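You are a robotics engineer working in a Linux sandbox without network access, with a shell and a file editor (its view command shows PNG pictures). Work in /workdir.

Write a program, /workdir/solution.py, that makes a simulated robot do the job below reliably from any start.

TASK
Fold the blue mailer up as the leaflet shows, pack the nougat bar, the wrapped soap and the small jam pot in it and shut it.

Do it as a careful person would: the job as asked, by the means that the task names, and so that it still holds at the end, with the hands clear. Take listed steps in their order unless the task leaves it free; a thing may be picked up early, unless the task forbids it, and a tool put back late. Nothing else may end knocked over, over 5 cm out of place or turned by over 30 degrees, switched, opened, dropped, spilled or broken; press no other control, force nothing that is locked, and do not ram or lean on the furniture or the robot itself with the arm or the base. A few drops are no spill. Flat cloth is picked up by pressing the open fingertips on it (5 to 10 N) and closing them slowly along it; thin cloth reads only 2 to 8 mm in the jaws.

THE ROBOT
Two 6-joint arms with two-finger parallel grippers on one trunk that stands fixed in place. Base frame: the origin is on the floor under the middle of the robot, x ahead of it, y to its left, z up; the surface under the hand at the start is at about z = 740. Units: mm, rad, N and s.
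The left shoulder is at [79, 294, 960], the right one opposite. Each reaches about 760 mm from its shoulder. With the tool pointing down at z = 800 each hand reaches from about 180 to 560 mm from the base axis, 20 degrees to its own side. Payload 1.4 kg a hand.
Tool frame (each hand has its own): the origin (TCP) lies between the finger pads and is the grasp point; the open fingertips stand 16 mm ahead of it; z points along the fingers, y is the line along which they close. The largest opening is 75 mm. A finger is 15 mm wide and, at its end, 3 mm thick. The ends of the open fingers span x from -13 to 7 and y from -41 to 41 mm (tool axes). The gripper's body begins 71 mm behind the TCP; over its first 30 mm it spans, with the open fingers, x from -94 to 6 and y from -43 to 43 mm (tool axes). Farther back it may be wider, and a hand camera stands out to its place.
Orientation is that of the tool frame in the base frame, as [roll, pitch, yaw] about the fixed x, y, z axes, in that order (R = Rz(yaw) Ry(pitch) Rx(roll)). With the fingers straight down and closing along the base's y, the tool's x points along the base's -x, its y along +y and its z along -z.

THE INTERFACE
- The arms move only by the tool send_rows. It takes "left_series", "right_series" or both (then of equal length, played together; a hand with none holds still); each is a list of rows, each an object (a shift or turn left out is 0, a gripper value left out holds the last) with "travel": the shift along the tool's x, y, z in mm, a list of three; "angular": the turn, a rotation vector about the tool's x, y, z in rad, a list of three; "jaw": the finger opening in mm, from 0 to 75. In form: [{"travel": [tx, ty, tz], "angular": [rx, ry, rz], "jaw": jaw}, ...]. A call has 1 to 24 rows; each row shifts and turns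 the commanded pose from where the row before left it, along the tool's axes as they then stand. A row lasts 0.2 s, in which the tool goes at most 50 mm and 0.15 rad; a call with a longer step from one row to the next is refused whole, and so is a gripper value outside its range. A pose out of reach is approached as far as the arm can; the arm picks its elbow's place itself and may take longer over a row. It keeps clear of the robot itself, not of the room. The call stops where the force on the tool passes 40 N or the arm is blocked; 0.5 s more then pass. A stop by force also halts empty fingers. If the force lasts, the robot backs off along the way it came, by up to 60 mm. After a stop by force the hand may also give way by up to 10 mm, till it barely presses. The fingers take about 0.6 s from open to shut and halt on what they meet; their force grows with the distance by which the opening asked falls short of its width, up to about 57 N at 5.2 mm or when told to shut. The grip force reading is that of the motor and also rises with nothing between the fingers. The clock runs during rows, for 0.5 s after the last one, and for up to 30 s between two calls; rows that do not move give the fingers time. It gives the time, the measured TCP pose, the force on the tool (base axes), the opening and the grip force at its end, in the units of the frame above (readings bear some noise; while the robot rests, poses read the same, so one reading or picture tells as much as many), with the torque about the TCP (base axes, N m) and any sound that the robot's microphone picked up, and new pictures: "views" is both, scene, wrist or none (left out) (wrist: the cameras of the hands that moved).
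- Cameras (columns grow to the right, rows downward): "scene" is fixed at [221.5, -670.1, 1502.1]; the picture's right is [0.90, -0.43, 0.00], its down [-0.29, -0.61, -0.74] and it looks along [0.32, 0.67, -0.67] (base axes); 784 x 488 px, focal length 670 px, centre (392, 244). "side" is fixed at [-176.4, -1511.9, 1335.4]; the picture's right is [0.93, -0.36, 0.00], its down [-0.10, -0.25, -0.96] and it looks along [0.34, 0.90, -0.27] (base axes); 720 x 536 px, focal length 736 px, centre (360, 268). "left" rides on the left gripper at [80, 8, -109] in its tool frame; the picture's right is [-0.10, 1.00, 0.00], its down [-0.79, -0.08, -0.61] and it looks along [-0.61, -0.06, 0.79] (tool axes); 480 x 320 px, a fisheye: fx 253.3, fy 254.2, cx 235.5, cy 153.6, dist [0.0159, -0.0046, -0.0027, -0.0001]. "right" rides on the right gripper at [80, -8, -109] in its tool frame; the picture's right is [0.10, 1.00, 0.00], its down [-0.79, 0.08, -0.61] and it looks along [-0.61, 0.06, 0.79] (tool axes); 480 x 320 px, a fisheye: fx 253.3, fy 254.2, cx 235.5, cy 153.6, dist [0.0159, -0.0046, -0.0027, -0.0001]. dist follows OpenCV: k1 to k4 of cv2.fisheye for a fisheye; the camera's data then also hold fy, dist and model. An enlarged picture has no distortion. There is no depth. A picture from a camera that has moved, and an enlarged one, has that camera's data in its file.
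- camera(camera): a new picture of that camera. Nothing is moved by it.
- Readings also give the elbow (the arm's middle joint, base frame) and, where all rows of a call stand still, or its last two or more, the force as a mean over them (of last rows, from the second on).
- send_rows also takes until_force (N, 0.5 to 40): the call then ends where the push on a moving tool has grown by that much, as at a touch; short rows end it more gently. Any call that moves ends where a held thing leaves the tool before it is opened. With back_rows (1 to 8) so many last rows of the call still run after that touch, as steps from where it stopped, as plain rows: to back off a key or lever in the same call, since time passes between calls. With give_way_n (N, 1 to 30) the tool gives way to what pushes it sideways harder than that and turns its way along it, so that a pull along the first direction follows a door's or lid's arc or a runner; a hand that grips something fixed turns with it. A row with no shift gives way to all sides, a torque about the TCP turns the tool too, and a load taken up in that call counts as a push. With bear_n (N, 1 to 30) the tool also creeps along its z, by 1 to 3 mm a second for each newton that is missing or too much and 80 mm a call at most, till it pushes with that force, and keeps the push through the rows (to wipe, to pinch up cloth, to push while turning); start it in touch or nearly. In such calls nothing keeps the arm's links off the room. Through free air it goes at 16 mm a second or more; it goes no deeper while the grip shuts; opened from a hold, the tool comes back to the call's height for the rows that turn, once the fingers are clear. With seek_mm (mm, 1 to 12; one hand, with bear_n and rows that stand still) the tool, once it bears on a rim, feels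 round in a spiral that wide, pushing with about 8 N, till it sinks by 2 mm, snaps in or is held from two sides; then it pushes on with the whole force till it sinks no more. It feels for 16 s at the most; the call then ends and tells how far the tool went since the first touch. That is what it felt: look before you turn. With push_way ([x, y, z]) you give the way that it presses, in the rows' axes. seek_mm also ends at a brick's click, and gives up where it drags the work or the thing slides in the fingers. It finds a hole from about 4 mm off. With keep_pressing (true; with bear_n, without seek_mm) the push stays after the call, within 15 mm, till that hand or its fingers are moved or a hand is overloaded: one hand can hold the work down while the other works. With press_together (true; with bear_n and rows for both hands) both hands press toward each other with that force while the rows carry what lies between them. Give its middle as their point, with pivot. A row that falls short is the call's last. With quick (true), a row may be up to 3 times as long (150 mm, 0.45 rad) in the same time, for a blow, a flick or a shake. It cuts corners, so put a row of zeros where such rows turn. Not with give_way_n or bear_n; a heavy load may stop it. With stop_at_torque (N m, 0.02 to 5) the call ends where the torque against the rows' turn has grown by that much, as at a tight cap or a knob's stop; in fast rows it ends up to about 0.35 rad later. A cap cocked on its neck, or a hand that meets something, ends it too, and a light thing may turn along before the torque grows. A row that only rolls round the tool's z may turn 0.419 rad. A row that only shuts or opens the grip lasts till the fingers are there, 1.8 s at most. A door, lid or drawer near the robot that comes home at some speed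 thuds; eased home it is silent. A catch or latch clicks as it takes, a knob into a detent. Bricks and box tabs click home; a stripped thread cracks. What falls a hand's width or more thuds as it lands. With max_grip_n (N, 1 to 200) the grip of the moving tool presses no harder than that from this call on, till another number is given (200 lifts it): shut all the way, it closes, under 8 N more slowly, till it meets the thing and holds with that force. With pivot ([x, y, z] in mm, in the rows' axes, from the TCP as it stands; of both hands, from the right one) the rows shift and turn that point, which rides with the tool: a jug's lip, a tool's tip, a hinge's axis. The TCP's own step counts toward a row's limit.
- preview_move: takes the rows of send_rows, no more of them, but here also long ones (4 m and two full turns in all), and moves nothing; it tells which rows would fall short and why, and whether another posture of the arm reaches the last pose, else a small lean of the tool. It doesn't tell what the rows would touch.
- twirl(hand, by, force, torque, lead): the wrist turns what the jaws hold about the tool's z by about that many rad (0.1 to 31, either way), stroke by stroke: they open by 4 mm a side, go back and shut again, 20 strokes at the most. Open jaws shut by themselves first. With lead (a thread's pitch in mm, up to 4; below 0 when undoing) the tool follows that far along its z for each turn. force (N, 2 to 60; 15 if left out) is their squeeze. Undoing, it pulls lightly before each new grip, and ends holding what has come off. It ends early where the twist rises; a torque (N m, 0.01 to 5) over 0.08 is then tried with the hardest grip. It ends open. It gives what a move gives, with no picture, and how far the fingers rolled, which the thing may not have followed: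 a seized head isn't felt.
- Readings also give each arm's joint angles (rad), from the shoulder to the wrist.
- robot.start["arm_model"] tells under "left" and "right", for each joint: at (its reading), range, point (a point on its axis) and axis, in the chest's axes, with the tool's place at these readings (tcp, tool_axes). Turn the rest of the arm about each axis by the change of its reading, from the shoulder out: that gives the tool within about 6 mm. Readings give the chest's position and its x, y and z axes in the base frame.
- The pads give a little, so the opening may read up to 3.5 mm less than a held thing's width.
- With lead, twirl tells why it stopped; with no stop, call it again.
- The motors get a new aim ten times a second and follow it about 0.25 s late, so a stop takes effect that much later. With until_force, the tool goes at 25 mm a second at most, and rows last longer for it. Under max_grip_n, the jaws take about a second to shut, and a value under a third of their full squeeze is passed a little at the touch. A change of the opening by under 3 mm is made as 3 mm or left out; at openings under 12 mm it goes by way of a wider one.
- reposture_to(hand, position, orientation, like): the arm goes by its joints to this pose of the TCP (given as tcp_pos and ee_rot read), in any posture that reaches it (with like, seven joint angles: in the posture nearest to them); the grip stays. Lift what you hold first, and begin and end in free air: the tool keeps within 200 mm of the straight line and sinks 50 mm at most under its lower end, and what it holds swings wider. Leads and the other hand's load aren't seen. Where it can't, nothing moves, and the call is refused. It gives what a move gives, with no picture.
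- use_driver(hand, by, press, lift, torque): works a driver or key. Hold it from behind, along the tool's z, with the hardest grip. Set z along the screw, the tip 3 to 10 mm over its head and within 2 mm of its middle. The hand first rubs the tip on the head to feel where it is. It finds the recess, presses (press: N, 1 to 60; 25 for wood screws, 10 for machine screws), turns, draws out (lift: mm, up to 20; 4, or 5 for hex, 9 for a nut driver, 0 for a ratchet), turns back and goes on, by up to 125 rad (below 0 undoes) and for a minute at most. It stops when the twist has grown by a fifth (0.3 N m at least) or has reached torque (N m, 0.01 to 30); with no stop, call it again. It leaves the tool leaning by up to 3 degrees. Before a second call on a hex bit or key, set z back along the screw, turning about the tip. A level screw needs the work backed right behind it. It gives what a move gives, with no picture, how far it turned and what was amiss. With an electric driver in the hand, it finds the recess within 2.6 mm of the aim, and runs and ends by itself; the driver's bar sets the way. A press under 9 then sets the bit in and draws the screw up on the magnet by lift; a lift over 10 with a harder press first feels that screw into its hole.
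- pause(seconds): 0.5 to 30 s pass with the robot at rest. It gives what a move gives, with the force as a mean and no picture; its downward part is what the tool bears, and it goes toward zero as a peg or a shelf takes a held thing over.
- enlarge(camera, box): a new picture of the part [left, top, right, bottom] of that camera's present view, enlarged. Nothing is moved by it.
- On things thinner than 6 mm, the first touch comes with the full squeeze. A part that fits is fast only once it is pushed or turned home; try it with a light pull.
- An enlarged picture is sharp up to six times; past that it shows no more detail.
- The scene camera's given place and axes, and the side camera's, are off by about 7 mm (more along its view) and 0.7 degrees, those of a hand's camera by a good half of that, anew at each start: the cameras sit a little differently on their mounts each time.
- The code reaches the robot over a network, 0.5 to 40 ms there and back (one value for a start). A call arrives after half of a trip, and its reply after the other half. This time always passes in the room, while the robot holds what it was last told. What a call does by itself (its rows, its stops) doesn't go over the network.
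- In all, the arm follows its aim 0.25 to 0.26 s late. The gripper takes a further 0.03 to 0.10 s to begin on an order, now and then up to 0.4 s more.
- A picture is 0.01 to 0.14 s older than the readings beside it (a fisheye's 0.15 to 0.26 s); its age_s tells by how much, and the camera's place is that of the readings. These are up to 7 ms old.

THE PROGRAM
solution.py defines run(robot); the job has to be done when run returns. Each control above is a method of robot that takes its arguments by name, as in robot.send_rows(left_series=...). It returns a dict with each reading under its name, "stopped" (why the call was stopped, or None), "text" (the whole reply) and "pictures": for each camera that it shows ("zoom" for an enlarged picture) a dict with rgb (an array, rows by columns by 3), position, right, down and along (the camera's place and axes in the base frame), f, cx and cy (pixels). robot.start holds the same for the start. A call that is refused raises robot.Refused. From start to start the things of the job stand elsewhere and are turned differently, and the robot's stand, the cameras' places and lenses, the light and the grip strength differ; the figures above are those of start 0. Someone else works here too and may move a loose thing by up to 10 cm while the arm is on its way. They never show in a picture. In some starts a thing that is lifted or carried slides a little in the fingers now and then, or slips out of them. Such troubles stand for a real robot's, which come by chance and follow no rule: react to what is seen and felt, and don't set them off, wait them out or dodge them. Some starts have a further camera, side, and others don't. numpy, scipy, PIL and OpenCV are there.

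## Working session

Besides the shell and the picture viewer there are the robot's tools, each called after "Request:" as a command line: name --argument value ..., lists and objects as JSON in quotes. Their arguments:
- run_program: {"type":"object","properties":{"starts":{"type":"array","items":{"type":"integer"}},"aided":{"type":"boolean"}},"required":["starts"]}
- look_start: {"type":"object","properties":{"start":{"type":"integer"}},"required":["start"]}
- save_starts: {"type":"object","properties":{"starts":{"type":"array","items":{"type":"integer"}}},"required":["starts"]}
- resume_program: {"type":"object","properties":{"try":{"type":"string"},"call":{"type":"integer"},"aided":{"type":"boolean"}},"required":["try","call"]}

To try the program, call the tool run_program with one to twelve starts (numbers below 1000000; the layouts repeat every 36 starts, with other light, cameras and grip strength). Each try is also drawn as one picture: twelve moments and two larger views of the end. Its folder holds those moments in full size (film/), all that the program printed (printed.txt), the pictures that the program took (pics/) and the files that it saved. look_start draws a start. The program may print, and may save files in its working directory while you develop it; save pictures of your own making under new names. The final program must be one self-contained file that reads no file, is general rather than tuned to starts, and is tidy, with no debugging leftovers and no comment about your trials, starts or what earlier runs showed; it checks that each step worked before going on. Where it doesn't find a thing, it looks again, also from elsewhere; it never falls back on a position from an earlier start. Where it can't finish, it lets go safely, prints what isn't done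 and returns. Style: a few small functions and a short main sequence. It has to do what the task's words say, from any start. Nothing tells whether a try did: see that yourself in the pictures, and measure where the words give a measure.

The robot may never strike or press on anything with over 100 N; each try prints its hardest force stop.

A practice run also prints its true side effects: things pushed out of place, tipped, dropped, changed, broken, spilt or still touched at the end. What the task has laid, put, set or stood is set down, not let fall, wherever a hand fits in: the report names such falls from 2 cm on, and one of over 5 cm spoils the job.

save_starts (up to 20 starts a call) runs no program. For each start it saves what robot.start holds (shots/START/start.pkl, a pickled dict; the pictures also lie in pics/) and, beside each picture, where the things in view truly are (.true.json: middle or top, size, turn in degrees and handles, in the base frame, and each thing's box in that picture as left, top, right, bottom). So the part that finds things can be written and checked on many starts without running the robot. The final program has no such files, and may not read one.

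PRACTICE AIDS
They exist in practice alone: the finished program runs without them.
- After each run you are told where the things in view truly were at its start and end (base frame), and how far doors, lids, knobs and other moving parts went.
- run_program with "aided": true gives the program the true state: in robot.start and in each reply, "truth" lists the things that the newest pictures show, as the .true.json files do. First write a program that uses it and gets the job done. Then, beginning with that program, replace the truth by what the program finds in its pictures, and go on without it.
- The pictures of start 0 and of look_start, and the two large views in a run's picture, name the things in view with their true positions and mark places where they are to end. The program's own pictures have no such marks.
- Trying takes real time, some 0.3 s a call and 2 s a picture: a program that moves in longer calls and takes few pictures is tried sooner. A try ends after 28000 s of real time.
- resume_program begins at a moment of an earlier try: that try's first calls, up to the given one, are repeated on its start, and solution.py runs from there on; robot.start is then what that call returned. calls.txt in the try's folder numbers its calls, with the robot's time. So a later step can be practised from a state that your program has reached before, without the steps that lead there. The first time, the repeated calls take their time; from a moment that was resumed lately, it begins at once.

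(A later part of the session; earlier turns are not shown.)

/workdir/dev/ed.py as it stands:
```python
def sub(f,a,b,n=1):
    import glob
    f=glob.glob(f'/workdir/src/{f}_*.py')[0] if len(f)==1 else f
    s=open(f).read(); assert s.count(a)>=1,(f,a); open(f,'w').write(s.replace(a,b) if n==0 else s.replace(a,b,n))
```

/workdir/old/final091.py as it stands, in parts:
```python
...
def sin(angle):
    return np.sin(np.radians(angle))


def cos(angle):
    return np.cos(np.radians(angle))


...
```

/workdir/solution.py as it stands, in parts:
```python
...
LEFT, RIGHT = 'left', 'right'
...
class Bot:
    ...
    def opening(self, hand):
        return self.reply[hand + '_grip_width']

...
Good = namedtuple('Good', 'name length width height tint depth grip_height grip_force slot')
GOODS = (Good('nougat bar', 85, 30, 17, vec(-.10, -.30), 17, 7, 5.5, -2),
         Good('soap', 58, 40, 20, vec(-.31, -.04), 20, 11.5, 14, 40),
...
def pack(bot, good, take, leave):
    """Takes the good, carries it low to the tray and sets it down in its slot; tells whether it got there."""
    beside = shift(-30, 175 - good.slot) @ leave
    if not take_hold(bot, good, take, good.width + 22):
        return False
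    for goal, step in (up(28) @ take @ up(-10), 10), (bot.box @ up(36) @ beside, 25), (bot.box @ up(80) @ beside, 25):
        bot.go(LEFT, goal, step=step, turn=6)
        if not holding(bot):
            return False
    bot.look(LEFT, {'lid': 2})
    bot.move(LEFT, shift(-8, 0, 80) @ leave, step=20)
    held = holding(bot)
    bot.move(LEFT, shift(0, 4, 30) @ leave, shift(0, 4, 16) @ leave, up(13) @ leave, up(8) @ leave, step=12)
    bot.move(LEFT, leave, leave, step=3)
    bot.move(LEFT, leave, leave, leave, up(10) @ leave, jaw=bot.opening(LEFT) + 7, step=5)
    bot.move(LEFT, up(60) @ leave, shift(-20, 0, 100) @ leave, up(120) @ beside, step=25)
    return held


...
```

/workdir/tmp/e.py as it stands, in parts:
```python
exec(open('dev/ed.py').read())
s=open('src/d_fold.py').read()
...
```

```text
truly, parts that move: blue mailer front wall turns from 90 (shut) to 0 (open) degrees: 0 at the start, 0 to 138.1 on the way, 89.1 at the end; blue mailer left inner wall turns from 90 (shut) to 0 (open) degrees: 0 at the start, -0.7 to 124.1 on the way, 99.6 at the end; blue mailer right front ear turns from 90 (shut) to 0 (open) degrees: -0 at the start, -2.9 to 172 on the way, 89.5 at the end; blue mailer left front ear turns from 90 (shut) to 0 (open) degrees: -0 at the start, -2.8 to 166.9 on the way, 89.5 at the end; blue mailer left wall top turns from 90 (shut) to 0 (open) degrees: 0 at the start, -1.2 to 80.3 on the way, 79.6 at the end; blue mailer right outer wall turns from 90 (shut) to 0 (open) degrees: -0 at the start, -1.2 to 90.4 on the way, 89.6 at the end; blue mailer left outer wall turns from 90 (shut) to 0 (open) degrees: -0 at the start, -5.5 to 90.5 on the way, 89.6 at the end; blue mailer back wall turns from 90 (shut) to 0 (open) degrees: -0 at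 the start, -1.9 to 92.4 on the way, 91.2 at the end
The mailer is folded, packed and shut.

start 303: the program ran to its end; ended at 523 s after 327 calls; force stops 0; side effects: none; picture: runs/091_start303/film.png
truly, at the start (base frame, mm): blue mailer middle [395.0, -182.0, 741.0], turned -105.0 degrees; nougat bar middle [430.0, 151.0, 748.0], turned -146.0 degrees; blue mailer inside top [399.0, -183.0, 743.0], turned -105.0 degrees; wrapped soap middle [596.0, 156.0, 750.0], turned 19.0 degrees; small jam pot middle [519.0, 116.0, 755.0], turned -74.0 degrees; blue mailer front wall middle [312.0, -159.0, 741.0], turned to 0.0 degrees (shut 90.0, open 0.0); blue mailer right front ear middle [282.0, -270.0, 741.0], turned to -0.0 degrees (shut 90.0, open 0.0); blue mailer right outer wall middle [363.0, -301.0, 741.0], turned to -0.0 degrees (shut 90.0, open 0.0); blue mailer left front ear middle [343.0, -48.0, 741.0], turned to -0.0 degrees (shut 90.0, open 0.0); blue mailer back wall middle [479.0, -204.0, 741.0], turned to -0.0 degrees (shut 90.0, open 0.0); blue mailer left outer wall middle [428.0, -62.0, 741.0], turned to -0.0 degrees (shut 90.0, open 0.0); blue mailer right wall top middle [354.0, -334.0, 741.0], turned to 0.0 degrees (shut 90.0, open 0.0); blue mailer right back ear middle [448.0, -315.0, 741.0], turned to 0.0 degrees (shut 90.0, open 0.0); blue mailer left wall top middle [437.0, -29.0, 741.0], turned to 0.0 degrees (shut 90.0, open 0.0); blue mailer left back ear middle [508.0, -93.0, 741.0], turned to 0.0 degrees (shut 90.0, open 0.0); blue mailer left inner wall middle [445.0, 3.0, 741.0], turned to 0.0 degrees (shut 90.0, open 0.0)
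truly, at the end (base frame, mm): blue mailer middle [388.0, -94.0, 741.0], turned -91.0 degrees; nougat bar middle [396.0, -95.0, 751.0], turned 177.0 degrees; blue mailer inside top [392.0, -94.0, 743.0], turned -91.0 degrees; wrapped soap middle [395.0, -53.0, 753.0], turned -1.0 degrees; small jam pot middle [382.0, -138.0, 758.0], turned -56.0 degrees; blue mailer right wall top middle [387.0, -184.0, 803.0], turned to 82.4 degrees (shut 90.0, open 0.0); blue mailer right front ear middle [355.0, -184.0, 771.0], turned to 89.5 degrees (shut 90.0, open 0.0); blue mailer right outer wall middle [387.0, -188.0, 772.0], turned to 89.6 degrees (shut 90.0, open 0.0); blue mailer right inner wall middle [387.0, -181.0, 773.0], turned to 96.9 degrees (shut 90.0, open 0.0); blue mailer right lid wing middle [387.0, -176.0, 778.0], turned to 91.6 degrees (shut 90.0, open 0.0); blue mailer right back ear middle [417.0, -185.0, 770.0], turned to 89.5 degrees (shut 90.0, open 0.0); blue mailer lid middle [388.0, -94.0, 800.0], turned to 91.2 degrees (shut 90.0, open 0.0); blue mailer front wall middle [331.0, -93.0, 772.0], turned to 89.1 degrees (shut 90.0, open 0.0); blue mailer tuck flap middle [334.0, -93.0, 771.0], turned to 88.4 degrees (shut 90.0, open 0.0); blue mailer back wall middle [444.0, -95.0, 772.0], turned to 91.2 degrees (shut 90.0, open 0.0); blue mailer left wall top middle [390.0, -4.0, 803.0], turned to 80.6 degrees (shut 90.0, open 0.0)
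truly, parts that move: blue mailer front wall turns from 90 (shut) to 0 (open) degrees: 0 at the start, 0 to 138.6 on the way, 89.1 at the end; blue mailer right front ear turns from 90 (shut) to 0 (open) degrees: -0 at the start, -3.1 to 172 on the way, 89.5 at the end; blue mailer right outer wall turns from 90 (shut) to 0 (open) degrees: -0 at the start, -1.4 to 90.4 on the way, 89.6 at the end; blue mailer left front ear turns from 90 (shut) to 0 (open) degrees: -0 at the start, -3 to 165 on the way, 89.5 at the end; blue mailer back wall turns from 90 (shut) to 0 (open) degrees: -0 at the start, -0 to 92.4 on the way, 91.2 at the end; blue mailer left outer wall turns from 90 (shut) to 0 (open) degrees: -0 at the start, -5 to 90.5 on the way, 89.6 at the end; blue mailer right wall top turns from 90 (shut) to 0 (open) degrees: 0 at the start, 0 to 99 on the way, 82.4 at the end; blue mailer right back ear turns from 90 (shut) to 0 (open) degrees: 0 at the start, -1.3 to 172 on the way, 89.5 at the end
The mailer is folded, packed and shut.

start 304: the program ran to its end; ended at 497 s after 311 calls; force stops 0; side effects: none; picture: runs/091_start304/film.png
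truly, at the start (base frame, mm): blue mailer middle [425.0, -99.0, 741.0], turned -119.0 degrees; nougat bar middle [448.0, 190.0, 748.0], turned 6.0 degrees; blue mailer inside top [428.0, -101.0, 743.0], turned -119.0 degrees; wrapped soap middle [566.0, 181.0, 750.0], turned -170.0 degrees; small jam pot middle [300.0, 142.0, 755.0], turned -18.0 degrees; blue mailer right front ear middle [294.0, -158.0, 741.0], turned to -0.0 degrees (shut 90.0, open 0.0); blue mailer front wall middle [349.0, -57.0, 741.0], turned to 0.0 degrees (shut 90.0, open 0.0); blue mailer left front ear middle [406.0, 43.0, 741.0], turned to -0.0 degrees (shut 90.0, open 0.0); blue mailer right outer wall middle [364.0, -208.0, 741.0], turned to -0.0 degrees (shut 90.0, open 0.0); blue mailer right wall top middle [348.0, -237.0, 741.0], turned to 0.0 degrees (shut 90.0, open 0.0); blue mailer left inner wall middle [518.0, 68.0, 741.0], turned to 0.0 degrees (shut 90.0, open 0.0); blue mailer right inner wall middle [332.0, -266.0, 741.0], turned to 0.0 degrees (shut 90.0, open 0.0); blue mailer left wall top middle [501.0, 39.0, 741.0], turned to 0.0 degrees (shut 90.0, open 0.0); blue mailer left outer wall middle [485.0, 9.0, 741.0], turned to -0.0 degrees (shut 90.0, open 0.0); blue mailer right back ear middle [444.0, -241.0, 741.0], turned to 0.0 degrees (shut 90.0, open 0.0); blue mailer back wall middle [501.0, -141.0, 741.0], turned to -0.0 degrees (shut 90.0, open 0.0)
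truly, at the end (base frame, mm): blue mailer middle [399.0, -91.0, 741.0], turned -89.0 degrees; nougat bar middle [402.0, -90.0, 751.0], turned 2.0 degrees; blue mailer inside top [403.0, -91.0, 743.0], turned -89.0 degrees; wrapped soap middle [401.0, -47.0, 753.0], turned -179.0 degrees; small jam pot middle [395.0, -137.0, 758.0], turned 45.0 degrees; blue mailer right wall top middle [401.0, -181.0, 803.0], turned to 82.0 degrees (shut 90.0, open 0.0); blue mailer right front ear middle [369.0, -181.0, 771.0], turned to 89.5 degrees (shut 90.0, open 0.0); blue mailer right outer wall middle [401.0, -184.0, 772.0], turned to 89.6 degrees (shut 90.0, open 0.0); blue mailer right inner wall middle [401.0, -177.0, 773.0], turned to 97.2 degrees (shut 90.0, open 0.0); blue mailer right lid wing middle [401.0, -172.0, 778.0], turned to 92.5 degrees (shut 90.0, open 0.0); blue mailer right back ear middle [432.0, -180.0, 770.0], turned to 89.5 degrees (shut 90.0, open 0.0); blue mailer lid middle [400.0, -91.0, 800.0], turned to 91.2 degrees (shut 90.0, open 0.0); blue mailer front wall middle [342.0, -91.0, 772.0], turned to 89.1 degrees (shut 90.0, open 0.0); blue mailer tuck flap middle [345.0, -91.0, 771.0], turned to 88.4 degrees (shut 90.0, open 0.0); blue mailer back wall middle [455.0, -90.0, 772.0], turned to 91.2 degrees (shut 90.0, open 0.0); blue mailer left wall top middle [398.0, 0.0, 803.0], turned to 80.2 degrees (shut 90.0, open 0.0)
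truly, parts that move: blue mailer right front ear turns from 90 (shut) to 0 (open) degrees: -0 at the start, -3 to 172 on the way, 89.5 at the end; blue mailer front wall turns from 90 (shut) to 0 (open) degrees: 0 at the start, 0 to 138.6 on the way, 89.1 at the end; blue mailer left front ear turns from 90 (shut) to 0 (open) degrees: -0 at the start, -3 to 165.7 on the way, 89.5 at the end; blue mailer right outer wall turns from 90 (shut) to 0 (open) degrees: -0 at the start, -1.4 to 90.4 on the way, 89.6 at the end; blue mailer right wall top turns from 90 (shut) to 0 (open) degrees: 0 at the start, 0 to 99.3 on the way, 82 at the end; blue mailer left inner wall turns from 90 (shut) to 0 (open) degrees: 0 at the start, 0 to 124.1 on the way, 99 at the end; blue mailer right inner wall turns from 90 (shut) to 0 (open) degrees: 0 at the start, 0 to 108.9 on the way, 97.2 at the end; blue mailer left wall top turns from 90 (shut) to 0 (open) degrees: 0 at the start, -0.1 to 80.7 on the way, 80.2 at the end
The mailer is folded, packed and shut.

start 305: the program ran to its end; ended at 539 s after 340 calls; force stops 0; side effects: none; picture: runs/091_start305/film.png
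truly, at the start (base frame, mm): blue mailer middle [449.0, -270.0, 741.0], turned -117.0 degrees; nougat bar middle [525.0, 37.0, 748.0], turned 130.0 degrees; blue mailer inside top [452.0, -271.0, 743.0], turned -117.0 degrees; wrapped soap middle [680.0, -16.0, 750.0], turned 54.0 degrees; small jam pot middle [420.0, 53.0, 755.0], turned 148.0 degrees; blue mailer front wall middle [371.0, -230.0, 741.0], turned to 0.0 degrees (shut 90.0, open 0.0); blue mailer right front ear middle [320.0, -333.0, 741.0], turned to -0.0 degrees (shut 90.0, open 0.0); blue mailer left front ear middle [425.0, -128.0, 741.0], turned to -0.0 degrees (shut 90.0, open 0.0); blue mailer right outer wall middle [392.0, -380.0, 741.0], turned to -0.0 degrees (shut 90.0, open 0.0); blue mailer right wall top middle [376.0, -410.0, 741.0], turned to 0.0 degrees (shut 90.0, open 0.0); blue mailer left outer wall middle [505.0, -159.0, 741.0], turned to -0.0 degrees (shut 90.0, open 0.0); blue mailer right inner wall middle [361.0, -440.0, 741.0], turned to 0.0 degrees (shut 90.0, open 0.0); blue mailer back wall middle [526.0, -309.0, 741.0], turned to -0.0 degrees (shut 90.0, open 0.0); blue mailer left wall top middle [521.0, -129.0, 741.0], turned to 0.0 degrees (shut 90.0, open 0.0); blue mailer right back ear middle [472.0, -411.0, 741.0], turned to 0.0 degrees (shut 90.0, open 0.0); blue mailer left inner wall middle [536.0, -100.0, 741.0], turned to 0.0 degrees (shut 90.0, open 0.0)
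truly, at the end (base frame, mm): blue mailer middle [393.0, -85.0, 741.0], turned -89.0 degrees; nougat bar middle [395.0, -87.0, 751.0], turned -180.0 degrees; blue mailer inside top [397.0, -85.0, 743.0], turned -89.0 degrees; wrapped soap middle [399.0, -44.0, 753.0], turned 0.0 degrees; small jam pot middle [387.0, -134.0, 758.0], turned 179.0 degrees; blue mailer right wall top middle [394.0, -176.0, 803.0], turned to 82.4 degrees (shut 90.0, open 0.0); blue mailer right front ear middle [362.0, -176.0, 771.0], turned to 89.5 degrees (shut 90.0, open 0.0); blue mailer right outer wall middle [394.0, -179.0, 772.0], turned to 89.6 degrees (shut 90.0, open 0.0); blue mailer right inner wall middle [394.0, -172.0, 773.0], turned to 96.9 degrees (shut 90.0, open 0.0); blue mailer right lid wing middle [395.0, -167.0, 778.0], turned to 91.7 degrees (shut 90.0, open 0.0); blue mailer right back ear middle [425.0, -175.0, 770.0], turned to 89.5 degrees (shut 90.0, open 0.0); blue mailer lid middle [393.0, -85.0, 800.0], turned to 91.2 degrees (shut 90.0, open 0.0); blue mailer front wall middle [336.0, -86.0, 772.0], turned to 89.1 degrees (shut 90.0, open 0.0); blue mailer tuck flap middle [339.0, -86.0, 771.0], turned to 88.4 degrees (shut 90.0, open 0.0); blue mailer back wall middle [449.0, -85.0, 772.0], turned to 91.3 degrees (shut 90.0, open 0.0); blue mailer left wall top middle [392.0, 5.0, 803.0], turned to 80.9 degrees (shut 90.0, open 0.0)
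truly, parts that move: blue mailer front wall turns from 90 (shut) to 0 (open) degrees: 0 at the start, 0 to 138.7 on the way, 89.1 at the end; blue mailer right front ear turns from 90 (shut) to 0 (open) degrees: -0 at the start, -3.8 to 172 on the way, 89.5 at the end; blue mailer left front ear turns from 90 (shut) to 0 (open) degrees: -0 at the start, -3.7 to 165 on the way, 89.5 at the end; blue mailer right outer wall turns from 90 (shut) to 0 (open) degrees: -0 at the start, -1.4 to 90.4 on the way, 89.6 at the end; blue mailer right wall top turns from 90 (shut) to 0 (open) degrees: 0 at the start, 0 to 99.3 on the way, 82.4 at the end; blue mailer left outer wall turns from 90 (shut) to 0 (open) degrees: -0 at the start, -5.4 to 90.5 on the way, 89.6 at the end; blue mailer right inner wall turns from 90 (shut) to 0 (open) degrees: 0 at the start, 0 to 100.3 on the way, 96.9 at the end; blue mailer back wall turns from 90 (shut) to 0 (open) degrees: -0 at the start, -0.3 to 91.3 on the way, 91.3 at the end
The mailer is folded, packed and shut.

start 306: the program ran to its end; ended at 556 s after 364 calls; force stops 0; side effects: none; picture: runs/091_start306/film.png
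truly, at the start (base frame, mm): blue mailer middle [336.0, -187.0, 741.0], turned -70.0 degrees; nougat bar middle [547.0, 151.0, 748.0], turned 19.0 degrees; blue mailer inside top [340.0, -186.0, 743.0], turned -70.0 degrees; wrapped soap middle [360.0, 107.0, 750.0], turned 169.0 degrees; small jam pot middle [275.0, 160.0, 755.0], turned -59.0 degrees; blue mailer right outer wall middle [379.0, -303.0, 741.0], turned to -0.0 degrees (shut 90.0, open 0.0); blue mailer back wall middle [418.0, -157.0, 741.0], turned to -0.0 degrees (shut 90.0, open 0.0); blue mailer front wall middle [255.0, -217.0, 741.0], turned to 0.0 degrees (shut 90.0, open 0.0); blue mailer right back ear middle [456.0, -265.0, 741.0], turned to 0.0 degrees (shut 90.0, open 0.0); blue mailer right wall top middle [391.0, -335.0, 741.0], turned to 0.0 degrees (shut 90.0, open 0.0); blue mailer right front ear middle [295.0, -324.0, 741.0], turned to -0.0 degrees (shut 90.0, open 0.0); blue mailer left inner wall middle [270.0, -8.0, 741.0], turned to 0.0 degrees (shut 90.0, open 0.0); blue mailer right inner wall middle [402.0, -366.0, 741.0], turned to 0.0 degrees (shut 90.0, open 0.0); blue mailer left wall top middle [282.0, -39.0, 741.0], turned to 0.0 degrees (shut 90.0, open 0.0); blue mailer left outer wall middle [293.0, -71.0, 741.0], turned to -0.0 degrees (shut 90.0, open 0.0); blue mailer lid middle [498.0, -128.0, 741.0], turned to -0.0 degrees (shut 90.0, open 0.0)
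truly, at the end (base frame, mm): blue mailer middle [403.0, -89.0, 741.0], turned -90.0 degrees; nougat bar middle [406.0, -88.0, 751.0], turned 0.0 degrees; blue mailer inside top [407.0, -89.0, 743.0], turned -90.0 degrees; wrapped soap middle [406.0, -44.0, 753.0], turned 176.0 degrees; small jam pot middle [394.0, -138.0, 758.0], turned 2.0 degrees; blue mailer right wall top middle [403.0, -179.0, 803.0], turned to 81.0 degrees (shut 90.0, open 0.0); blue mailer right front ear middle [371.0, -179.0, 771.0], turned to 89.5 degrees (shut 90.0, open 0.0); blue mailer right outer wall middle [403.0, -182.0, 772.0], turned to 89.6 degrees (shut 90.0, open 0.0); blue mailer right inner wall middle [403.0, -175.0, 774.0], turned to 98.2 degrees (shut 90.0, open 0.0); blue mailer right lid wing middle [403.0, -170.0, 778.0], turned to 92.1 degrees (shut 90.0, open 0.0); blue mailer right back ear middle [434.0, -179.0, 770.0], turned to 89.5 degrees (shut 90.0, open 0.0); blue mailer lid middle [403.0, -89.0, 800.0], turned to 91.2 degrees (shut 90.0, open 0.0); blue mailer front wall middle [346.0, -89.0, 772.0], turned to 89.1 degrees (shut 90.0, open 0.0); blue mailer tuck flap middle [349.0, -89.0, 771.0], turned to 88.4 degrees (shut 90.0, open 0.0); blue mailer back wall middle [459.0, -89.0, 772.0], turned to 91.2 degrees (shut 90.0, open 0.0); blue mailer left wall top middle [403.0, 2.0, 803.0], turned to 80.5 degrees (shut 90.0, open 0.0)
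truly, parts that move: blue mailer right outer wall turns from 90 (shut) to 0 (open) degrees: -0 at the start, -1.3 to 90.4 on the way, 89.6 at the end; blue mailer back wall turns from 90 (shut) to 0 (open) degrees: -0 at the start, -1.6 to 92.4 on the way, 91.2 at the end; blue mailer front wall turns from 90 (shut) to 0 (open) degrees: 0 at the start, 0 to 138.7 on the way, 89.1 at the end; blue mailer right back ear turns from 90 (shut) to 0 (open) degrees: 0 at the start, -1.3 to 172 on the way, 89.5 at the end; blue mailer right wall top turns from 90 (shut) to 0 (open) degrees: 0 at the start, 0 to 99 on the way, 81 at the end; blue mailer right front ear turns from 90 (shut) to 0 (open) degrees: -0 at the start, -3.2 to 172 on the way, 89.5 at the end; blue mailer left inner wall turns from 90 (shut) to 0 (open) degrees: 0 at the start, -0.4 to 123.2 on the way, 98.7 at the end; blue mailer right inner wall turns from 90 (shut) to 0 (open) degrees: 0 at the start, 0 to 111.1 on the way, 98.2 at the end
The mailer is folded, packed and shut.

start 307: the program ran to its end; ended at 515 s after 327 calls; force stops 0; side effects: none; picture: runs/091_start307/film.png
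truly, at the start (base frame, mm): blue mailer middle [381.0, -303.0, 741.0], turned -71.0 degrees; nougat bar middle [452.0, -13.0, 748.0], turned -91.0 degrees; blue mailer inside top [385.0, -301.0, 743.0], turned -71.0 degrees; wrapped soap middle [354.0, 19.0, 750.0], turned -147.0 degrees; small jam pot middle [553.0, 20.0, 755.0], turned 0.0 degrees; blue mailer front wall middle [299.0, -331.0, 741.0], turned to 0.0 degrees (shut 90.0, open 0.0); blue mailer right front ear middle [338.0, -439.0, 741.0], turned to -0.0 degrees (shut 90.0, open 0.0); blue mailer right outer wall middle [422.0, -420.0, 741.0], turned to -0.0 degrees (shut 90.0, open 0.0); blue mailer left front ear middle [262.0, -222.0, 741.0], turned to -0.0 degrees (shut 90.0, open 0.0); blue mailer right wall top middle [433.0, -452.0, 741.0], turned to 0.0 degrees (shut 90.0, open 0.0); blue mailer left outer wall middle [340.0, -186.0, 741.0], turned to -0.0 degrees (shut 90.0, open 0.0); blue mailer back wall middle [463.0, -274.0, 741.0], turned to -0.0 degrees (shut 90.0, open 0.0); blue mailer right back ear middle [500.0, -383.0, 741.0], turned to 0.0 degrees (shut 90.0, open 0.0); blue mailer right inner wall middle [444.0, -483.0, 741.0], turned to 0.0 degrees (shut 90.0, open 0.0); blue mailer left wall top middle [329.0, -154.0, 741.0], turned to 0.0 degrees (shut 90.0, open 0.0); blue mailer left back ear middle [424.0, -166.0, 741.0], turned to 0.0 degrees (shut 90.0, open 0.0)
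truly, at the end (base frame, mm): blue mailer middle [394.0, -83.0, 741.0], turned -90.0 degrees; nougat bar middle [394.0, -81.0, 751.0], turned -2.0 degrees; blue mailer inside top [398.0, -83.0, 743.0], turned -90.0 degrees; wrapped soap middle [399.0, -39.0, 753.0], turned 177.0 degrees; small jam pot middle [384.0, -126.0, 758.0], turned 28.0 degrees; blue mailer right wall top middle [394.0, -173.0, 803.0], turned to 81.7 degrees (shut 90.0, open 0.0); blue mailer right front ear middle [362.0, -173.0, 771.0], turned to 89.5 degrees (shut 90.0, open 0.0); blue mailer right outer wall middle [394.0, -177.0, 772.0], turned to 89.6 degrees (shut 90.0, open 0.0); blue mailer right inner wall middle [394.0, -169.0, 773.0], turned to 97.5 degrees (shut 90.0, open 0.0); blue mailer right lid wing middle [394.0, -163.0, 778.0], turned to 93.9 degrees (shut 90.0, open 0.0); blue mailer right back ear middle [425.0, -173.0, 770.0], turned to 89.5 degrees (shut 90.0, open 0.0); blue mailer lid middle [394.0, -83.0, 800.0], turned to 91.2 degrees (shut 90.0, open 0.0); blue mailer front wall middle [337.0, -83.0, 772.0], turned to 89.1 degrees (shut 90.0, open 0.0); blue mailer tuck flap middle [340.0, -83.0, 771.0], turned to 88.4 degrees (shut 90.0, open 0.0); blue mailer back wall middle [450.0, -83.0, 772.0], turned to 91.2 degrees (shut 90.0, open 0.0); blue mailer left wall top middle [394.0, 7.0, 803.0], turned to 81.0 degrees (shut 90.0, open 0.0)
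truly, parts that move: blue mailer front wall turns from 90 (shut) to 0 (open) degrees: 0 at the start, 0 to 137.1 on the way, 89.1 at the end; blue mailer right front ear turns from 90 (shut) to 0 (open) degrees: -0 at the start, -1.8 to 171.9 on the way, 89.5 at the end; blue mailer right outer wall turns from 90 (shut) to 0 (open) degrees: -0 at the start, -1.4 to 90.4 on the way, 89.6 at the end; blue mailer left front ear turns from 90 (shut) to 0 (open) degrees: -0 at the start, -1.7 to 166.7 on the way, 89.5 at the end; blue mailer right wall top turns from 90 (shut) to 0 (open) degrees: 0 at the start, -0.1 to 99.1 on the way, 81.7 at the end; blue mailer left outer wall turns from 90 (shut) to 0 (open) degrees: -0 at the start, -4.5 to 90.5 on the way, 89.6 at the end; blue mailer back wall turns from 90 (shut) to 0 (open) degrees: -0 at the start, -1.1 to 91.3 on the way, 91.2 at the end; blue mailer right back ear turns from 90 (shut) to 0 (open) degrees: 0 at the start, -1.3 to 172 on the way, 89.5 at the end
The mailer is folded, packed and shut.

start 308: the program ran to its end; ended at 512 s after 321 calls; force stops 0; side effects: none; picture: runs/091_start308/film.png
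truly, at the start (base frame, mm): blue mailer middle [453.0, -168.0, 741.0], turned -74.0 degrees; nougat bar middle [361.0, 110.0, 748.0], turned 152.0 degrees; blue mailer inside top [457.0, -167.0, 743.0], turned -74.0 degrees; wrapped soap middle [556.0, 84.0, 750.0], turned -143.0 degrees; small jam pot middle [401.0, 185.0, 755.0], turned -101.0 degrees; blue mailer left inner wall middle [401.0, 16.0, 741.0], turned to 0.0 degrees (shut 90.0, open 0.0); blue mailer left wall top middle [410.0, -16.0, 741.0], turned to 0.0 degrees (shut 90.0, open 0.0); blue mailer front wall middle [369.0, -192.0, 741.0], turned to 0.0 degrees (shut 90.0, open 0.0); blue mailer left front ear middle [339.0, -81.0, 741.0], turned to -0.0 degrees (shut 90.0, open 0.0); blue mailer left outer wall middle [419.0, -49.0, 741.0], turned to -0.0 degrees (shut 90.0, open 0.0); blue mailer left back ear middle [504.0, -35.0, 741.0], turned to 0.0 degrees (shut 90.0, open 0.0); blue mailer right front ear middle [401.0, -302.0, 741.0], turned to -0.0 degrees (shut 90.0, open 0.0); blue mailer right outer wall middle [486.0, -288.0, 741.0], turned to -0.0 degrees (shut 90.0, open 0.0); blue mailer back wall middle [537.0, -145.0, 741.0], turned to -0.0 degrees (shut 90.0, open 0.0); blue mailer left lid wing middle [591.0, -21.0, 741.0], turned to 0.0 degrees (shut 90.0, open 0.0); blue mailer right wall top middle [495.0, -320.0, 741.0], turned to 0.0 degrees (shut 90.0, open 0.0)
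truly, at the end (base frame, mm): blue mailer middle [399.0, -81.0, 741.0], turned -90.0 degrees; nougat bar middle [404.0, -82.0, 751.0], turned -179.0 degrees; blue mailer inside top [403.0, -81.0, 743.0], turned -90.0 degrees; wrapped soap middle [402.0, -40.0, 753.0], turned 179.0 degrees; small jam pot middle [397.0, -123.0, 758.0], turned -83.0 degrees; blue mailer right wall top middle [399.0, -171.0, 803.0], turned to 85.0 degrees (shut 90.0, open 0.0); blue mailer right front ear middle [368.0, -171.0, 771.0], turned to 89.5 degrees (shut 90.0, open 0.0); blue mailer right outer wall middle [399.0, -175.0, 772.0], turned to 89.6 degrees (shut 90.0, open 0.0); blue mailer right inner wall middle [399.0, -168.0, 773.0], turned to 94.3 degrees (shut 90.0, open 0.0); blue mailer right lid wing middle [400.0, -162.0, 778.0], turned to 92.7 degrees (shut 90.0, open 0.0); blue mailer right back ear middle [430.0, -171.0, 770.0], turned to 89.5 degrees (shut 90.0, open 0.0); blue mailer front wall middle [342.0, -81.0, 772.0], turned to 89.1 degrees (shut 90.0, open 0.0); blue mailer lid middle [399.0, -81.0, 800.0], turned to 91.2 degrees (shut 90.0, open 0.0); blue mailer tuck flap middle [345.0, -81.0, 771.0], turned to 88.4 degrees (shut 90.0, open 0.0); blue mailer back wall middle [455.0, -81.0, 772.0], turned to 91.3 degrees (shut 90.0, open 0.0); blue mailer left wall top middle [398.0, 9.0, 803.0], turned to 80.0 degrees (shut 90.0, open 0.0)
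truly, parts that move: blue mailer left inner wall turns from 90 (shut) to 0 (open) degrees: 0 at the start, 0 to 124.1 on the way, 99.2 at the end; blue mailer left wall top turns from 90 (shut) to 0 (open) degrees: 0 at the start, -0.4 to 80.2 on the way, 80 at the end; blue mailer front wall turns from 90 (shut) to 0 (open) degrees: 0 at the start, 0 to 138.8 on the way, 89.1 at the end; blue mailer left front ear turns from 90 (shut) to 0 (open) degrees: -0 at the start, -3.3 to 165 on the way, 89.5 at the end; blue mailer left outer wall turns from 90 (shut) to 0 (open) degrees: -0 at the start, -4 to 90.5 on the way, 89.6 at the end; blue mailer left back ear turns from 90 (shut) to 0 (open) degrees: 0 at the start, -1.1 to 171.9 on the way, 89.5 at the end; blue mailer right front ear turns from 90 (shut) to 0 (open) degrees: -0 at the start, -3.3 to 172 on the way, 89.5 at the end; blue mailer right outer wall turns from 90 (shut) to 0 (open) degrees: -0 at the start, -1.3 to 90.4 on the way, 89.6 at the end
The mailer is folded, packed and shut.

start 309: the program ran to its end; ended at 584 s after 373 calls; force stops 0; side effects: none; picture: runs/091_start309/film.png
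truly, at the start (base frame, mm): blue mailer middle [482.0, -168.0, 741.0], turned -59.0 degrees; nougat bar middle [624.0, 104.0, 748.0], turned 9.0 degrees; blue mailer inside top [485.0, -166.0, 743.0], turned -59.0 degrees; wrapped soap middle [482.0, 64.0, 750.0], turned -88.0 degrees; small jam pot middle [396.0, 137.0, 755.0], turned -25.0 degrees; blue mailer front wall middle [408.0, -213.0, 741.0], turned to 0.0 degrees (shut 90.0, open 0.0); blue mailer left front ear middle [349.0, -114.0, 741.0], turned to -0.0 degrees (shut 90.0, open 0.0); blue mailer left inner wall middle [382.0, -5.0, 741.0], turned to 0.0 degrees (shut 90.0, open 0.0); blue mailer left outer wall middle [417.0, -62.0, 741.0], turned to -0.0 degrees (shut 90.0, open 0.0); blue mailer right front ear middle [469.0, -311.0, 741.0], turned to -0.0 degrees (shut 90.0, open 0.0); blue mailer left wall top middle [400.0, -33.0, 741.0], turned to 0.0 degrees (shut 90.0, open 0.0); blue mailer right outer wall middle [547.0, -274.0, 741.0], turned to -0.0 degrees (shut 90.0, open 0.0); blue mailer back wall middle [556.0, -122.0, 741.0], turned to -0.0 degrees (shut 90.0, open 0.0); blue mailer left back ear middle [495.0, -25.0, 741.0], turned to 0.0 degrees (shut 90.0, open 0.0); blue mailer right wall top middle [564.0, -303.0, 741.0], turned to 0.0 degrees (shut 90.0, open 0.0); blue mailer right back ear middle [615.0, -221.0, 741.0], turned to 0.0 degrees (shut 90.0, open 0.0)
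truly, at the end (base frame, mm): blue mailer middle [409.0, -85.0, 741.0], turned -91.0 degrees; nougat bar middle [411.0, -84.0, 751.0], turned -1.0 degrees; blue mailer inside top [413.0, -85.0, 743.0], turned -91.0 degrees; wrapped soap middle [414.0, -38.0, 753.0], turned -3.0 degrees; small jam pot middle [403.0, -133.0, 758.0], turned -2.0 degrees; blue mailer right wall top middle [408.0, -175.0, 803.0], turned to 80.9 degrees (shut 90.0, open 0.0); blue mailer right front ear middle [376.0, -175.0, 771.0], turned to 89.5 degrees (shut 90.0, open 0.0); blue mailer right outer wall middle [408.0, -178.0, 772.0], turned to 89.6 degrees (shut 90.0, open 0.0); blue mailer right inner wall middle [408.0, -171.0, 774.0], turned to 98.3 degrees (shut 90.0, open 0.0); blue mailer right lid wing middle [409.0, -166.0, 778.0], turned to 92.6 degrees (shut 90.0, open 0.0); blue mailer right back ear middle [439.0, -175.0, 770.0], turned to 89.5 degrees (shut 90.0, open 0.0); blue mailer lid middle [409.0, -85.0, 800.0], turned to 91.2 degrees (shut 90.0, open 0.0); blue mailer front wall middle [352.0, -84.0, 772.0], turned to 89.1 degrees (shut 90.0, open 0.0); blue mailer tuck flap middle [355.0, -84.0, 771.0], turned to 88.4 degrees (shut 90.0, open 0.0); blue mailer back wall middle [465.0, -85.0, 772.0], turned to 91.2 degrees (shut 90.0, open 0.0); blue mailer left wall top middle [410.0, 5.0, 803.0], turned to 79.9 degrees (shut 90.0, open 0.0)
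truly, parts that move: blue mailer front wall turns from 90 (shut) to 0 (open) degrees: 0 at the start, 0 to 138.9 on the way, 89.1 at the end; blue mailer left front ear turns from 90 (shut) to 0 (open) degrees: -0 at the start, -3.3 to 166 on the way, 89.5 at the end; blue mailer left inner wall turns from 90 (shut) to 0 (open) degrees: 0 at the start, -0.4 to 124.5 on the way, 99.4 at the end; blue mailer left outer wall turns from 90 (shut) to 0 (open) degrees: -0 at the start, -5.6 to 90.5 on the way, 89.6 at the end; blue mailer right front ear turns from 90 (shut) to 0 (open) degrees: -0 at the start, -3.4 to 172 on the way, 89.5 at the end; blue mailer left wall top turns from 90 (shut) to 0 (open) degrees: 0 at the start, -0.8 to 80.3 on the way, 79.9 at the end; blue mailer right outer wall turns from 90 (shut) to 0 (open) degrees: -0 at the start, -1.5 to 90.4 on the way, 89.6 at the end; blue mailer back wall turns from 90 (shut) to 0 (open) degrees: -0 at the start, -1.7 to 92.4 on the way, 91.2 at the end
The mailer is folded, packed and shut.

start 310: the program ran to its end; ended at 491 s after 308 calls; force stops 0; side effects: none; picture: runs/091_start310/film.png
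truly, at the start (base frame, mm): blue mailer middle [390.0, -164.0, 741.0], turned -57.0 degrees; nougat bar middle [546.0, 125.0, 748.0], turned 122.0 degrees; blue mailer inside top [393.0, -162.0, 743.0], turned -57.0 degrees; wrapped soap middle [418.0, 125.0, 750.0], turned 22.0 degrees; small jam pot middle [300.0, 171.0, 755.0], turned -115.0 degrees; blue mailer front wall middle [317.0, -211.0, 741.0], turned to 0.0 degrees (shut 90.0, open 0.0); blue mailer left front ear middle [256.0, -113.0, 741.0], turned to -0.0 degrees (shut 90.0, open 0.0); blue mailer left outer wall middle [323.0, -60.0, 741.0], turned to -0.0 degrees (shut 90.0, open 0.0); blue mailer left wall top middle [305.0, -31.0, 741.0], turned to 0.0 degrees (shut 90.0, open 0.0); blue mailer left inner wall middle [287.0, -3.0, 741.0], turned to 0.0 degrees (shut 90.0, open 0.0); blue mailer right front ear middle [379.0, -307.0, 741.0], turned to -0.0 degrees (shut 90.0, open 0.0); blue mailer back wall middle [463.0, -117.0, 741.0], turned to -0.0 degrees (shut 90.0, open 0.0); blue mailer left back ear middle [400.0, -21.0, 741.0], turned to 0.0 degrees (shut 90.0, open 0.0); blue mailer right outer wall middle [457.0, -269.0, 741.0], turned to -0.0 degrees (shut 90.0, open 0.0); blue mailer left lid wing middle [479.0, 17.0, 741.0], turned to 0.0 degrees (shut 90.0, open 0.0); blue mailer right wall top middle [475.0, -297.0, 741.0], turned to 0.0 degrees (shut 90.0, open 0.0)
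truly, at the end (base frame, mm): blue mailer middle [393.0, -93.0, 741.0], turned -91.0 degrees; nougat bar middle [396.0, -92.0, 751.0], turned 179.0 degrees; blue mailer inside top [397.0, -93.0, 743.0], turned -91.0 degrees; wrapped soap middle [395.0, -48.0, 753.0], turned -4.0 degrees; small jam pot middle [385.0, -142.0, 758.0], turned -60.0 degrees; blue mailer right wall top middle [392.0, -184.0, 803.0], turned to 81.4 degrees (shut 90.0, open 0.0); blue mailer right front ear middle [360.0, -183.0, 771.0], turned to 89.5 degrees (shut 90.0, open 0.0); blue mailer right outer wall middle [392.0, -187.0, 772.0], turned to 89.6 degrees (shut 90.0, open 0.0); blue mailer right inner wall middle [392.0, -180.0, 774.0], turned to 97.9 degrees (shut 90.0, open 0.0); blue mailer right lid wing middle [392.0, -174.0, 778.0], turned to 92.4 degrees (shut 90.0, open 0.0); blue mailer right back ear middle [422.0, -184.0, 770.0], turned to 89.5 degrees (shut 90.0, open 0.0); blue mailer lid middle [393.0, -93.0, 800.0], turned to 91.2 degrees (shut 90.0, open 0.0); blue mailer front wall middle [336.0, -92.0, 772.0], turned to 89.1 degrees (shut 90.0, open 0.0); blue mailer tuck flap middle [339.0, -92.0, 771.0], turned to 88.4 degrees (shut 90.0, open 0.0); blue mailer back wall middle [449.0, -94.0, 772.0], turned to 91.3 degrees (shut 90.0, open 0.0); blue mailer left wall top middle [395.0, -3.0, 803.0], turned to 79.2 degrees (shut 90.0, open 0.0)
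truly, parts that move: blue mailer front wall turns from 90 (shut) to 0 (open) degrees: 0 at the start, 0 to 138.2 on the way, 89.1 at the end; blue mailer left front ear turns from 90 (shut) to 0 (open) degrees: -0 at the start, -2.7 to 165.2 on the way, 89.5 at the end; blue mailer left outer wall turns from 90 (shut) to 0 (open) degrees: -0 at the start, -5.1 to 90.5 on the way, 89.6 at the end; blue mailer left wall top turns from 90 (shut) to 0 (open) degrees: 0 at the start, -0.6 to 80.2 on the way, 79.2 at the end; blue mailer left inner wall turns from 90 (shut) to 0 (open) degrees: 0 at the start, -0.2 to 123.8 on the way, 100 at the end; blue mailer right front ear turns from 90 (shut) to 0 (open) degrees: -0 at the start, -2.8 to 172 on the way, 89.5 at the end; blue mailer back wall turns from 90 (shut) to 0 (open) degrees: -0 at the start, -2.5 to 92 on the way, 91.3 at the end; blue mailer left back ear turns from 90 (shut) to 0 (open) degrees: 0 at the start, -1.4 to 172 on the way, 89.5 at the end
The mailer is folded, packed and shut.

start 311: the program ran to its end; ended at 539 s after 339 calls; force stops 0; side effects: none; picture: runs/091_start311/film.png
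truly, at the start (base frame, mm): blue mailer middle [476.0, -27.0, 741.0], turned -123.0 degrees; nougat bar middle [618.0, 273.0, 748.0], turned -73.0 degrees; blue mailer inside top [479.0, -30.0, 743.0], turned -123.0 degrees; wrapped soap middle [621.0, 179.0, 750.0], turned 69.0 degrees; small jam pot middle [426.0, 239.0, 755.0], turned 30.0 degrees; blue mailer right front ear middle [342.0, -78.0, 741.0], turned to -0.0 degrees (shut 90.0, open 0.0); blue mailer front wall middle [403.0, 19.0, 741.0], turned to 0.0 degrees (shut 90.0, open 0.0); blue mailer right outer wall middle [409.0, -132.0, 741.0], turned to -0.0 degrees (shut 90.0, open 0.0); blue mailer right wall top middle [391.0, -160.0, 741.0], turned to 0.0 degrees (shut 90.0, open 0.0); blue mailer right inner wall middle [373.0, -189.0, 741.0], turned to 0.0 degrees (shut 90.0, open 0.0); blue mailer right back ear middle [486.0, -170.0, 741.0], turned to 0.0 degrees (shut 90.0, open 0.0); blue mailer left front ear middle [465.0, 116.0, 741.0], turned to -0.0 degrees (shut 90.0, open 0.0); blue mailer back wall middle [549.0, -74.0, 741.0], turned to -0.0 degrees (shut 90.0, open 0.0); blue mailer left outer wall middle [542.0, 77.0, 741.0], turned to 0.0 degrees (shut 90.0, open 0.0); blue mailer right lid wing middle [565.0, -209.0, 741.0], turned to 0.0 degrees (shut 90.0, open 0.0); blue mailer left wall top middle [561.0, 106.0, 741.0], turned to 0.0 degrees (shut 90.0, open 0.0)
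truly, at the end (base frame, mm): blue mailer middle [416.0, -88.0, 741.0], turned -89.0 degrees; nougat bar middle [420.0, -90.0, 751.0], turned 4.0 degrees; blue mailer inside top [420.0, -88.0, 743.0], turned -89.0 degrees; wrapped soap middle [419.0, -47.0, 753.0], turned -180.0 degrees; small jam pot middle [413.0, -137.0, 758.0], turned 41.0 degrees; blue mailer right wall top middle [417.0, -178.0, 803.0], turned to 82.0 degrees (shut 90.0, open 0.0); blue mailer right front ear middle [385.0, -179.0, 771.0], turned to 89.5 degrees (shut 90.0, open 0.0); blue mailer right outer wall middle [417.0, -182.0, 772.0], turned to 89.6 degrees (shut 90.0, open 0.0); blue mailer right inner wall middle [417.0, -175.0, 773.0], turned to 97.3 degrees (shut 90.0, open 0.0); blue mailer right lid wing middle [418.0, -169.0, 778.0], turned to 92.5 degrees (shut 90.0, open 0.0); blue mailer right back ear middle [448.0, -178.0, 770.0], turned to 89.5 degrees (shut 90.0, open 0.0); blue mailer front wall middle [359.0, -89.0, 772.0], turned to 89.1 degrees (shut 90.0, open 0.0); blue mailer lid middle [416.0, -88.0, 800.0], turned to 91.2 degrees (shut 90.0, open 0.0); blue mailer tuck flap middle [362.0, -89.0, 771.0], turned to 88.4 degrees (shut 90.0, open 0.0); blue mailer back wall middle [472.0, -87.0, 772.0], turned to 91.3 degrees (shut 90.0, open 0.0); blue mailer left wall top middle [414.0, 2.0, 803.0], turned to 79.2 degrees (shut 90.0, open 0.0)
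truly, parts that move: blue mailer right front ear turns from 90 (shut) to 0 (open) degrees: -0 at the start, -3.6 to 172 on the way, 89.5 at the end; blue mailer front wall turns from 90 (shut) to 0 (open) degrees: 0 at the start, 0 to 139.1 on the way, 89.1 at the end; blue mailer right outer wall turns from 90 (shut) to 0 (open) degrees: -0 at the start, -1.4 to 90.4 on the way, 89.6 at the end; blue mailer right wall top turns from 90 (shut) to 0 (open) degrees: 0 at the start, 0 to 99.4 on the way, 82 at the end; blue mailer right inner wall turns from 90 (shut) to 0 (open) degrees: 0 at the start, 0 to 107.7 on the way, 97.3 at the end; blue mailer right back ear turns from 90 (shut) to 0 (open) degrees: 0 at the start, -1.2 to 172 on the way, 89.5 at the end; blue mailer left front ear turns from 90 (shut) to 0 (open) degrees: -0 at the start, -3.5 to 164.7 on the way, 89.5 at the end; blue mailer back wall turns from 90 (shut) to 0 (open) degrees: -0 at the start, -0.6 to 92.4 on the way, 91.3 at the end
The mailer is folded, packed and shut.
```

View /workdir/runs/091_start309/film.png

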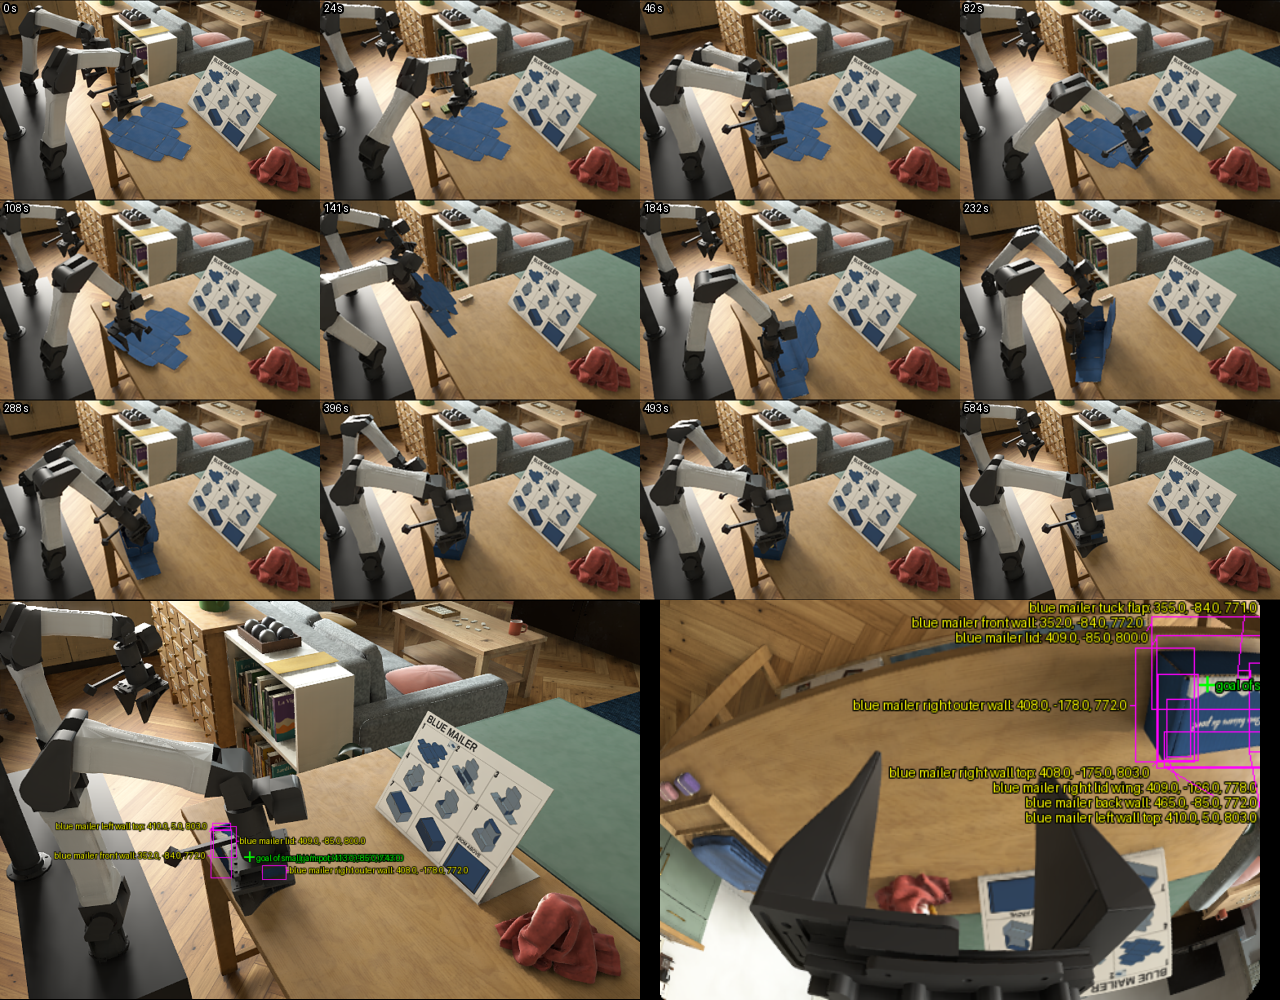

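```bash
cd /workdir; cat > tmp/v1.py <<'E'
import re,glob,sys,numpy as np
for d in sorted(glob.glob(f'runs/{sys.argv[1]}_*')):
    box=None; out=[]; cur=None
    for l in open(d+'/log.txt'):
        if 'LOOK' in l and ' pack ' in l:
            m=re.search(r'\| (-?\d+),(-?\d+),-?\d+\] y(-?\d+)',l)
            if m: box=list(map(float,m.groups()))
        if l.startswith('SAVED pack') and 'goods' not in l: cur=l.split()[1][4:]
        m=re.match(r'\d+ l \d+ pack to (\S+) e (\S+)',l)
        if m and box and abs(float(m[1].split(',')[1]))<60 and float(m[1].split(',')[2])<30:
            vs={n:-(float(x)-box[0])*np.sin(np.radians(box[2]))+(float(y)-box[1])*np.cos(np.radians(box[2])) for n,x,y in re.findall(r'(\w+)\[(-?\d+),(-?\d+),',l)}
            if not out or out[-1][0]!=cur: out.append([cur])
            out[-1].append('/'.join(f'{vs[n]:.0f}' if abs(vs.get(n,99))<80 else '.' for n in('pot','bar','soap')))
    print(d[-3:],' | '.join(' '.join(o) for o in out))
E
python3 tmp/v1.py 090
```

```text
266 soap ././47 ././46 ././48 | jam -44/./44 -45/./44 -47/./42 | noug -44/3/44 -44/3/44 -47/3/48
267 noug ./2/. ./2/. ./2/. | jam -41/2/. -42/2/. -44/2/. | soap -42/3/47 -42/3/45 -40/3/46
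268 jam -46/./. -45/./. -48/./. | noug -44/-1/. -45/-0/. -49/-0/. | soap -49/-0/45 -49/-0/45 -47/0/46
269 jam -44/./. -45/./. -47/./. | noug -44/3/. -44/3/. -46/3/. | soap -46/3/47 -46/3/46 -45/1/47
270 jam -45/./. -45/./. -48/./. | soap -45/./46 -45/./45 -43/./47 | noug -45/3/45 -45/3/45 -45/3/47
271 soap ././46 ././45 ././48 | noug ./-0/45 ./-1/45 ./-1/45 | jam -46/-1/45 -46/-2/44 -46/-1/42
274 jam -43/./. -43/./. -46/./. | soap -44/./44 -44/./44 -43/./45 | noug -44/3/44 -44/2/44 -48/3/46
278 soap ././45 ././43 ././45 | jam -44/./44 -45/./43 -47/./41 | noug -44/-1/44 -45/-1/44 -51/-1/44
281 soap ././47 ././47 ././49 | jam -44/./46 -44/./46 -44/./45 | noug -43/3/46 -43/2/46 -45/2/46
282 jam -46/./. -47/./. -48/./. | soap -44/./46 -44/./45 -43/./45 | noug -45/1/44 -45/0/44 -48/0/47
284 jam -44/./. -45/./. -45/./. | soap -43/./46 -43/./46 -42/./46 | noug -46/2/44 -46/2/44 -47/2/46
285 jam -41/./. -43/./. -44/./. | noug -42/0/. -44/0/. -47/-0/. | soap -47/0/44 -47/0/43 -46/-1/44
```

```bash
cd /workdir; python3 - <<'E'
exec(open('dev/ed.py').read())
sub('e',"17, 7, 5.5, -2),","17, 7, 5.5, -3),")
sub('e',"jaw=bot.opening(LEFT) + 7, step=5","jaw=bot.opening(LEFT) + 5, step=5")
E
cat src/[a-g]_*.py > solution.py; diff solution.py old/final091.py; cp solution.py old/final092.py; python3 -c "import ast;ast.parse(open('/workdir/solution.py').read())"
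```

```text
1145c1145
< GOODS = (Good('nougat bar', 85, 30, 17, vec(-.10, -.30), 17, 7, 5.5, -3),
---
> GOODS = (Good('nougat bar', 85, 30, 17, vec(-.10, -.30), 17, 7, 5.5, -2),
1337c1337
<     bot.move(LEFT, leave, leave, leave, up(10) @ leave, jaw=bot.opening(LEFT) + 5, step=5)
---
>     bot.move(LEFT, leave, leave, leave, up(10) @ leave, jaw=bot.opening(LEFT) + 7, step=5)
```

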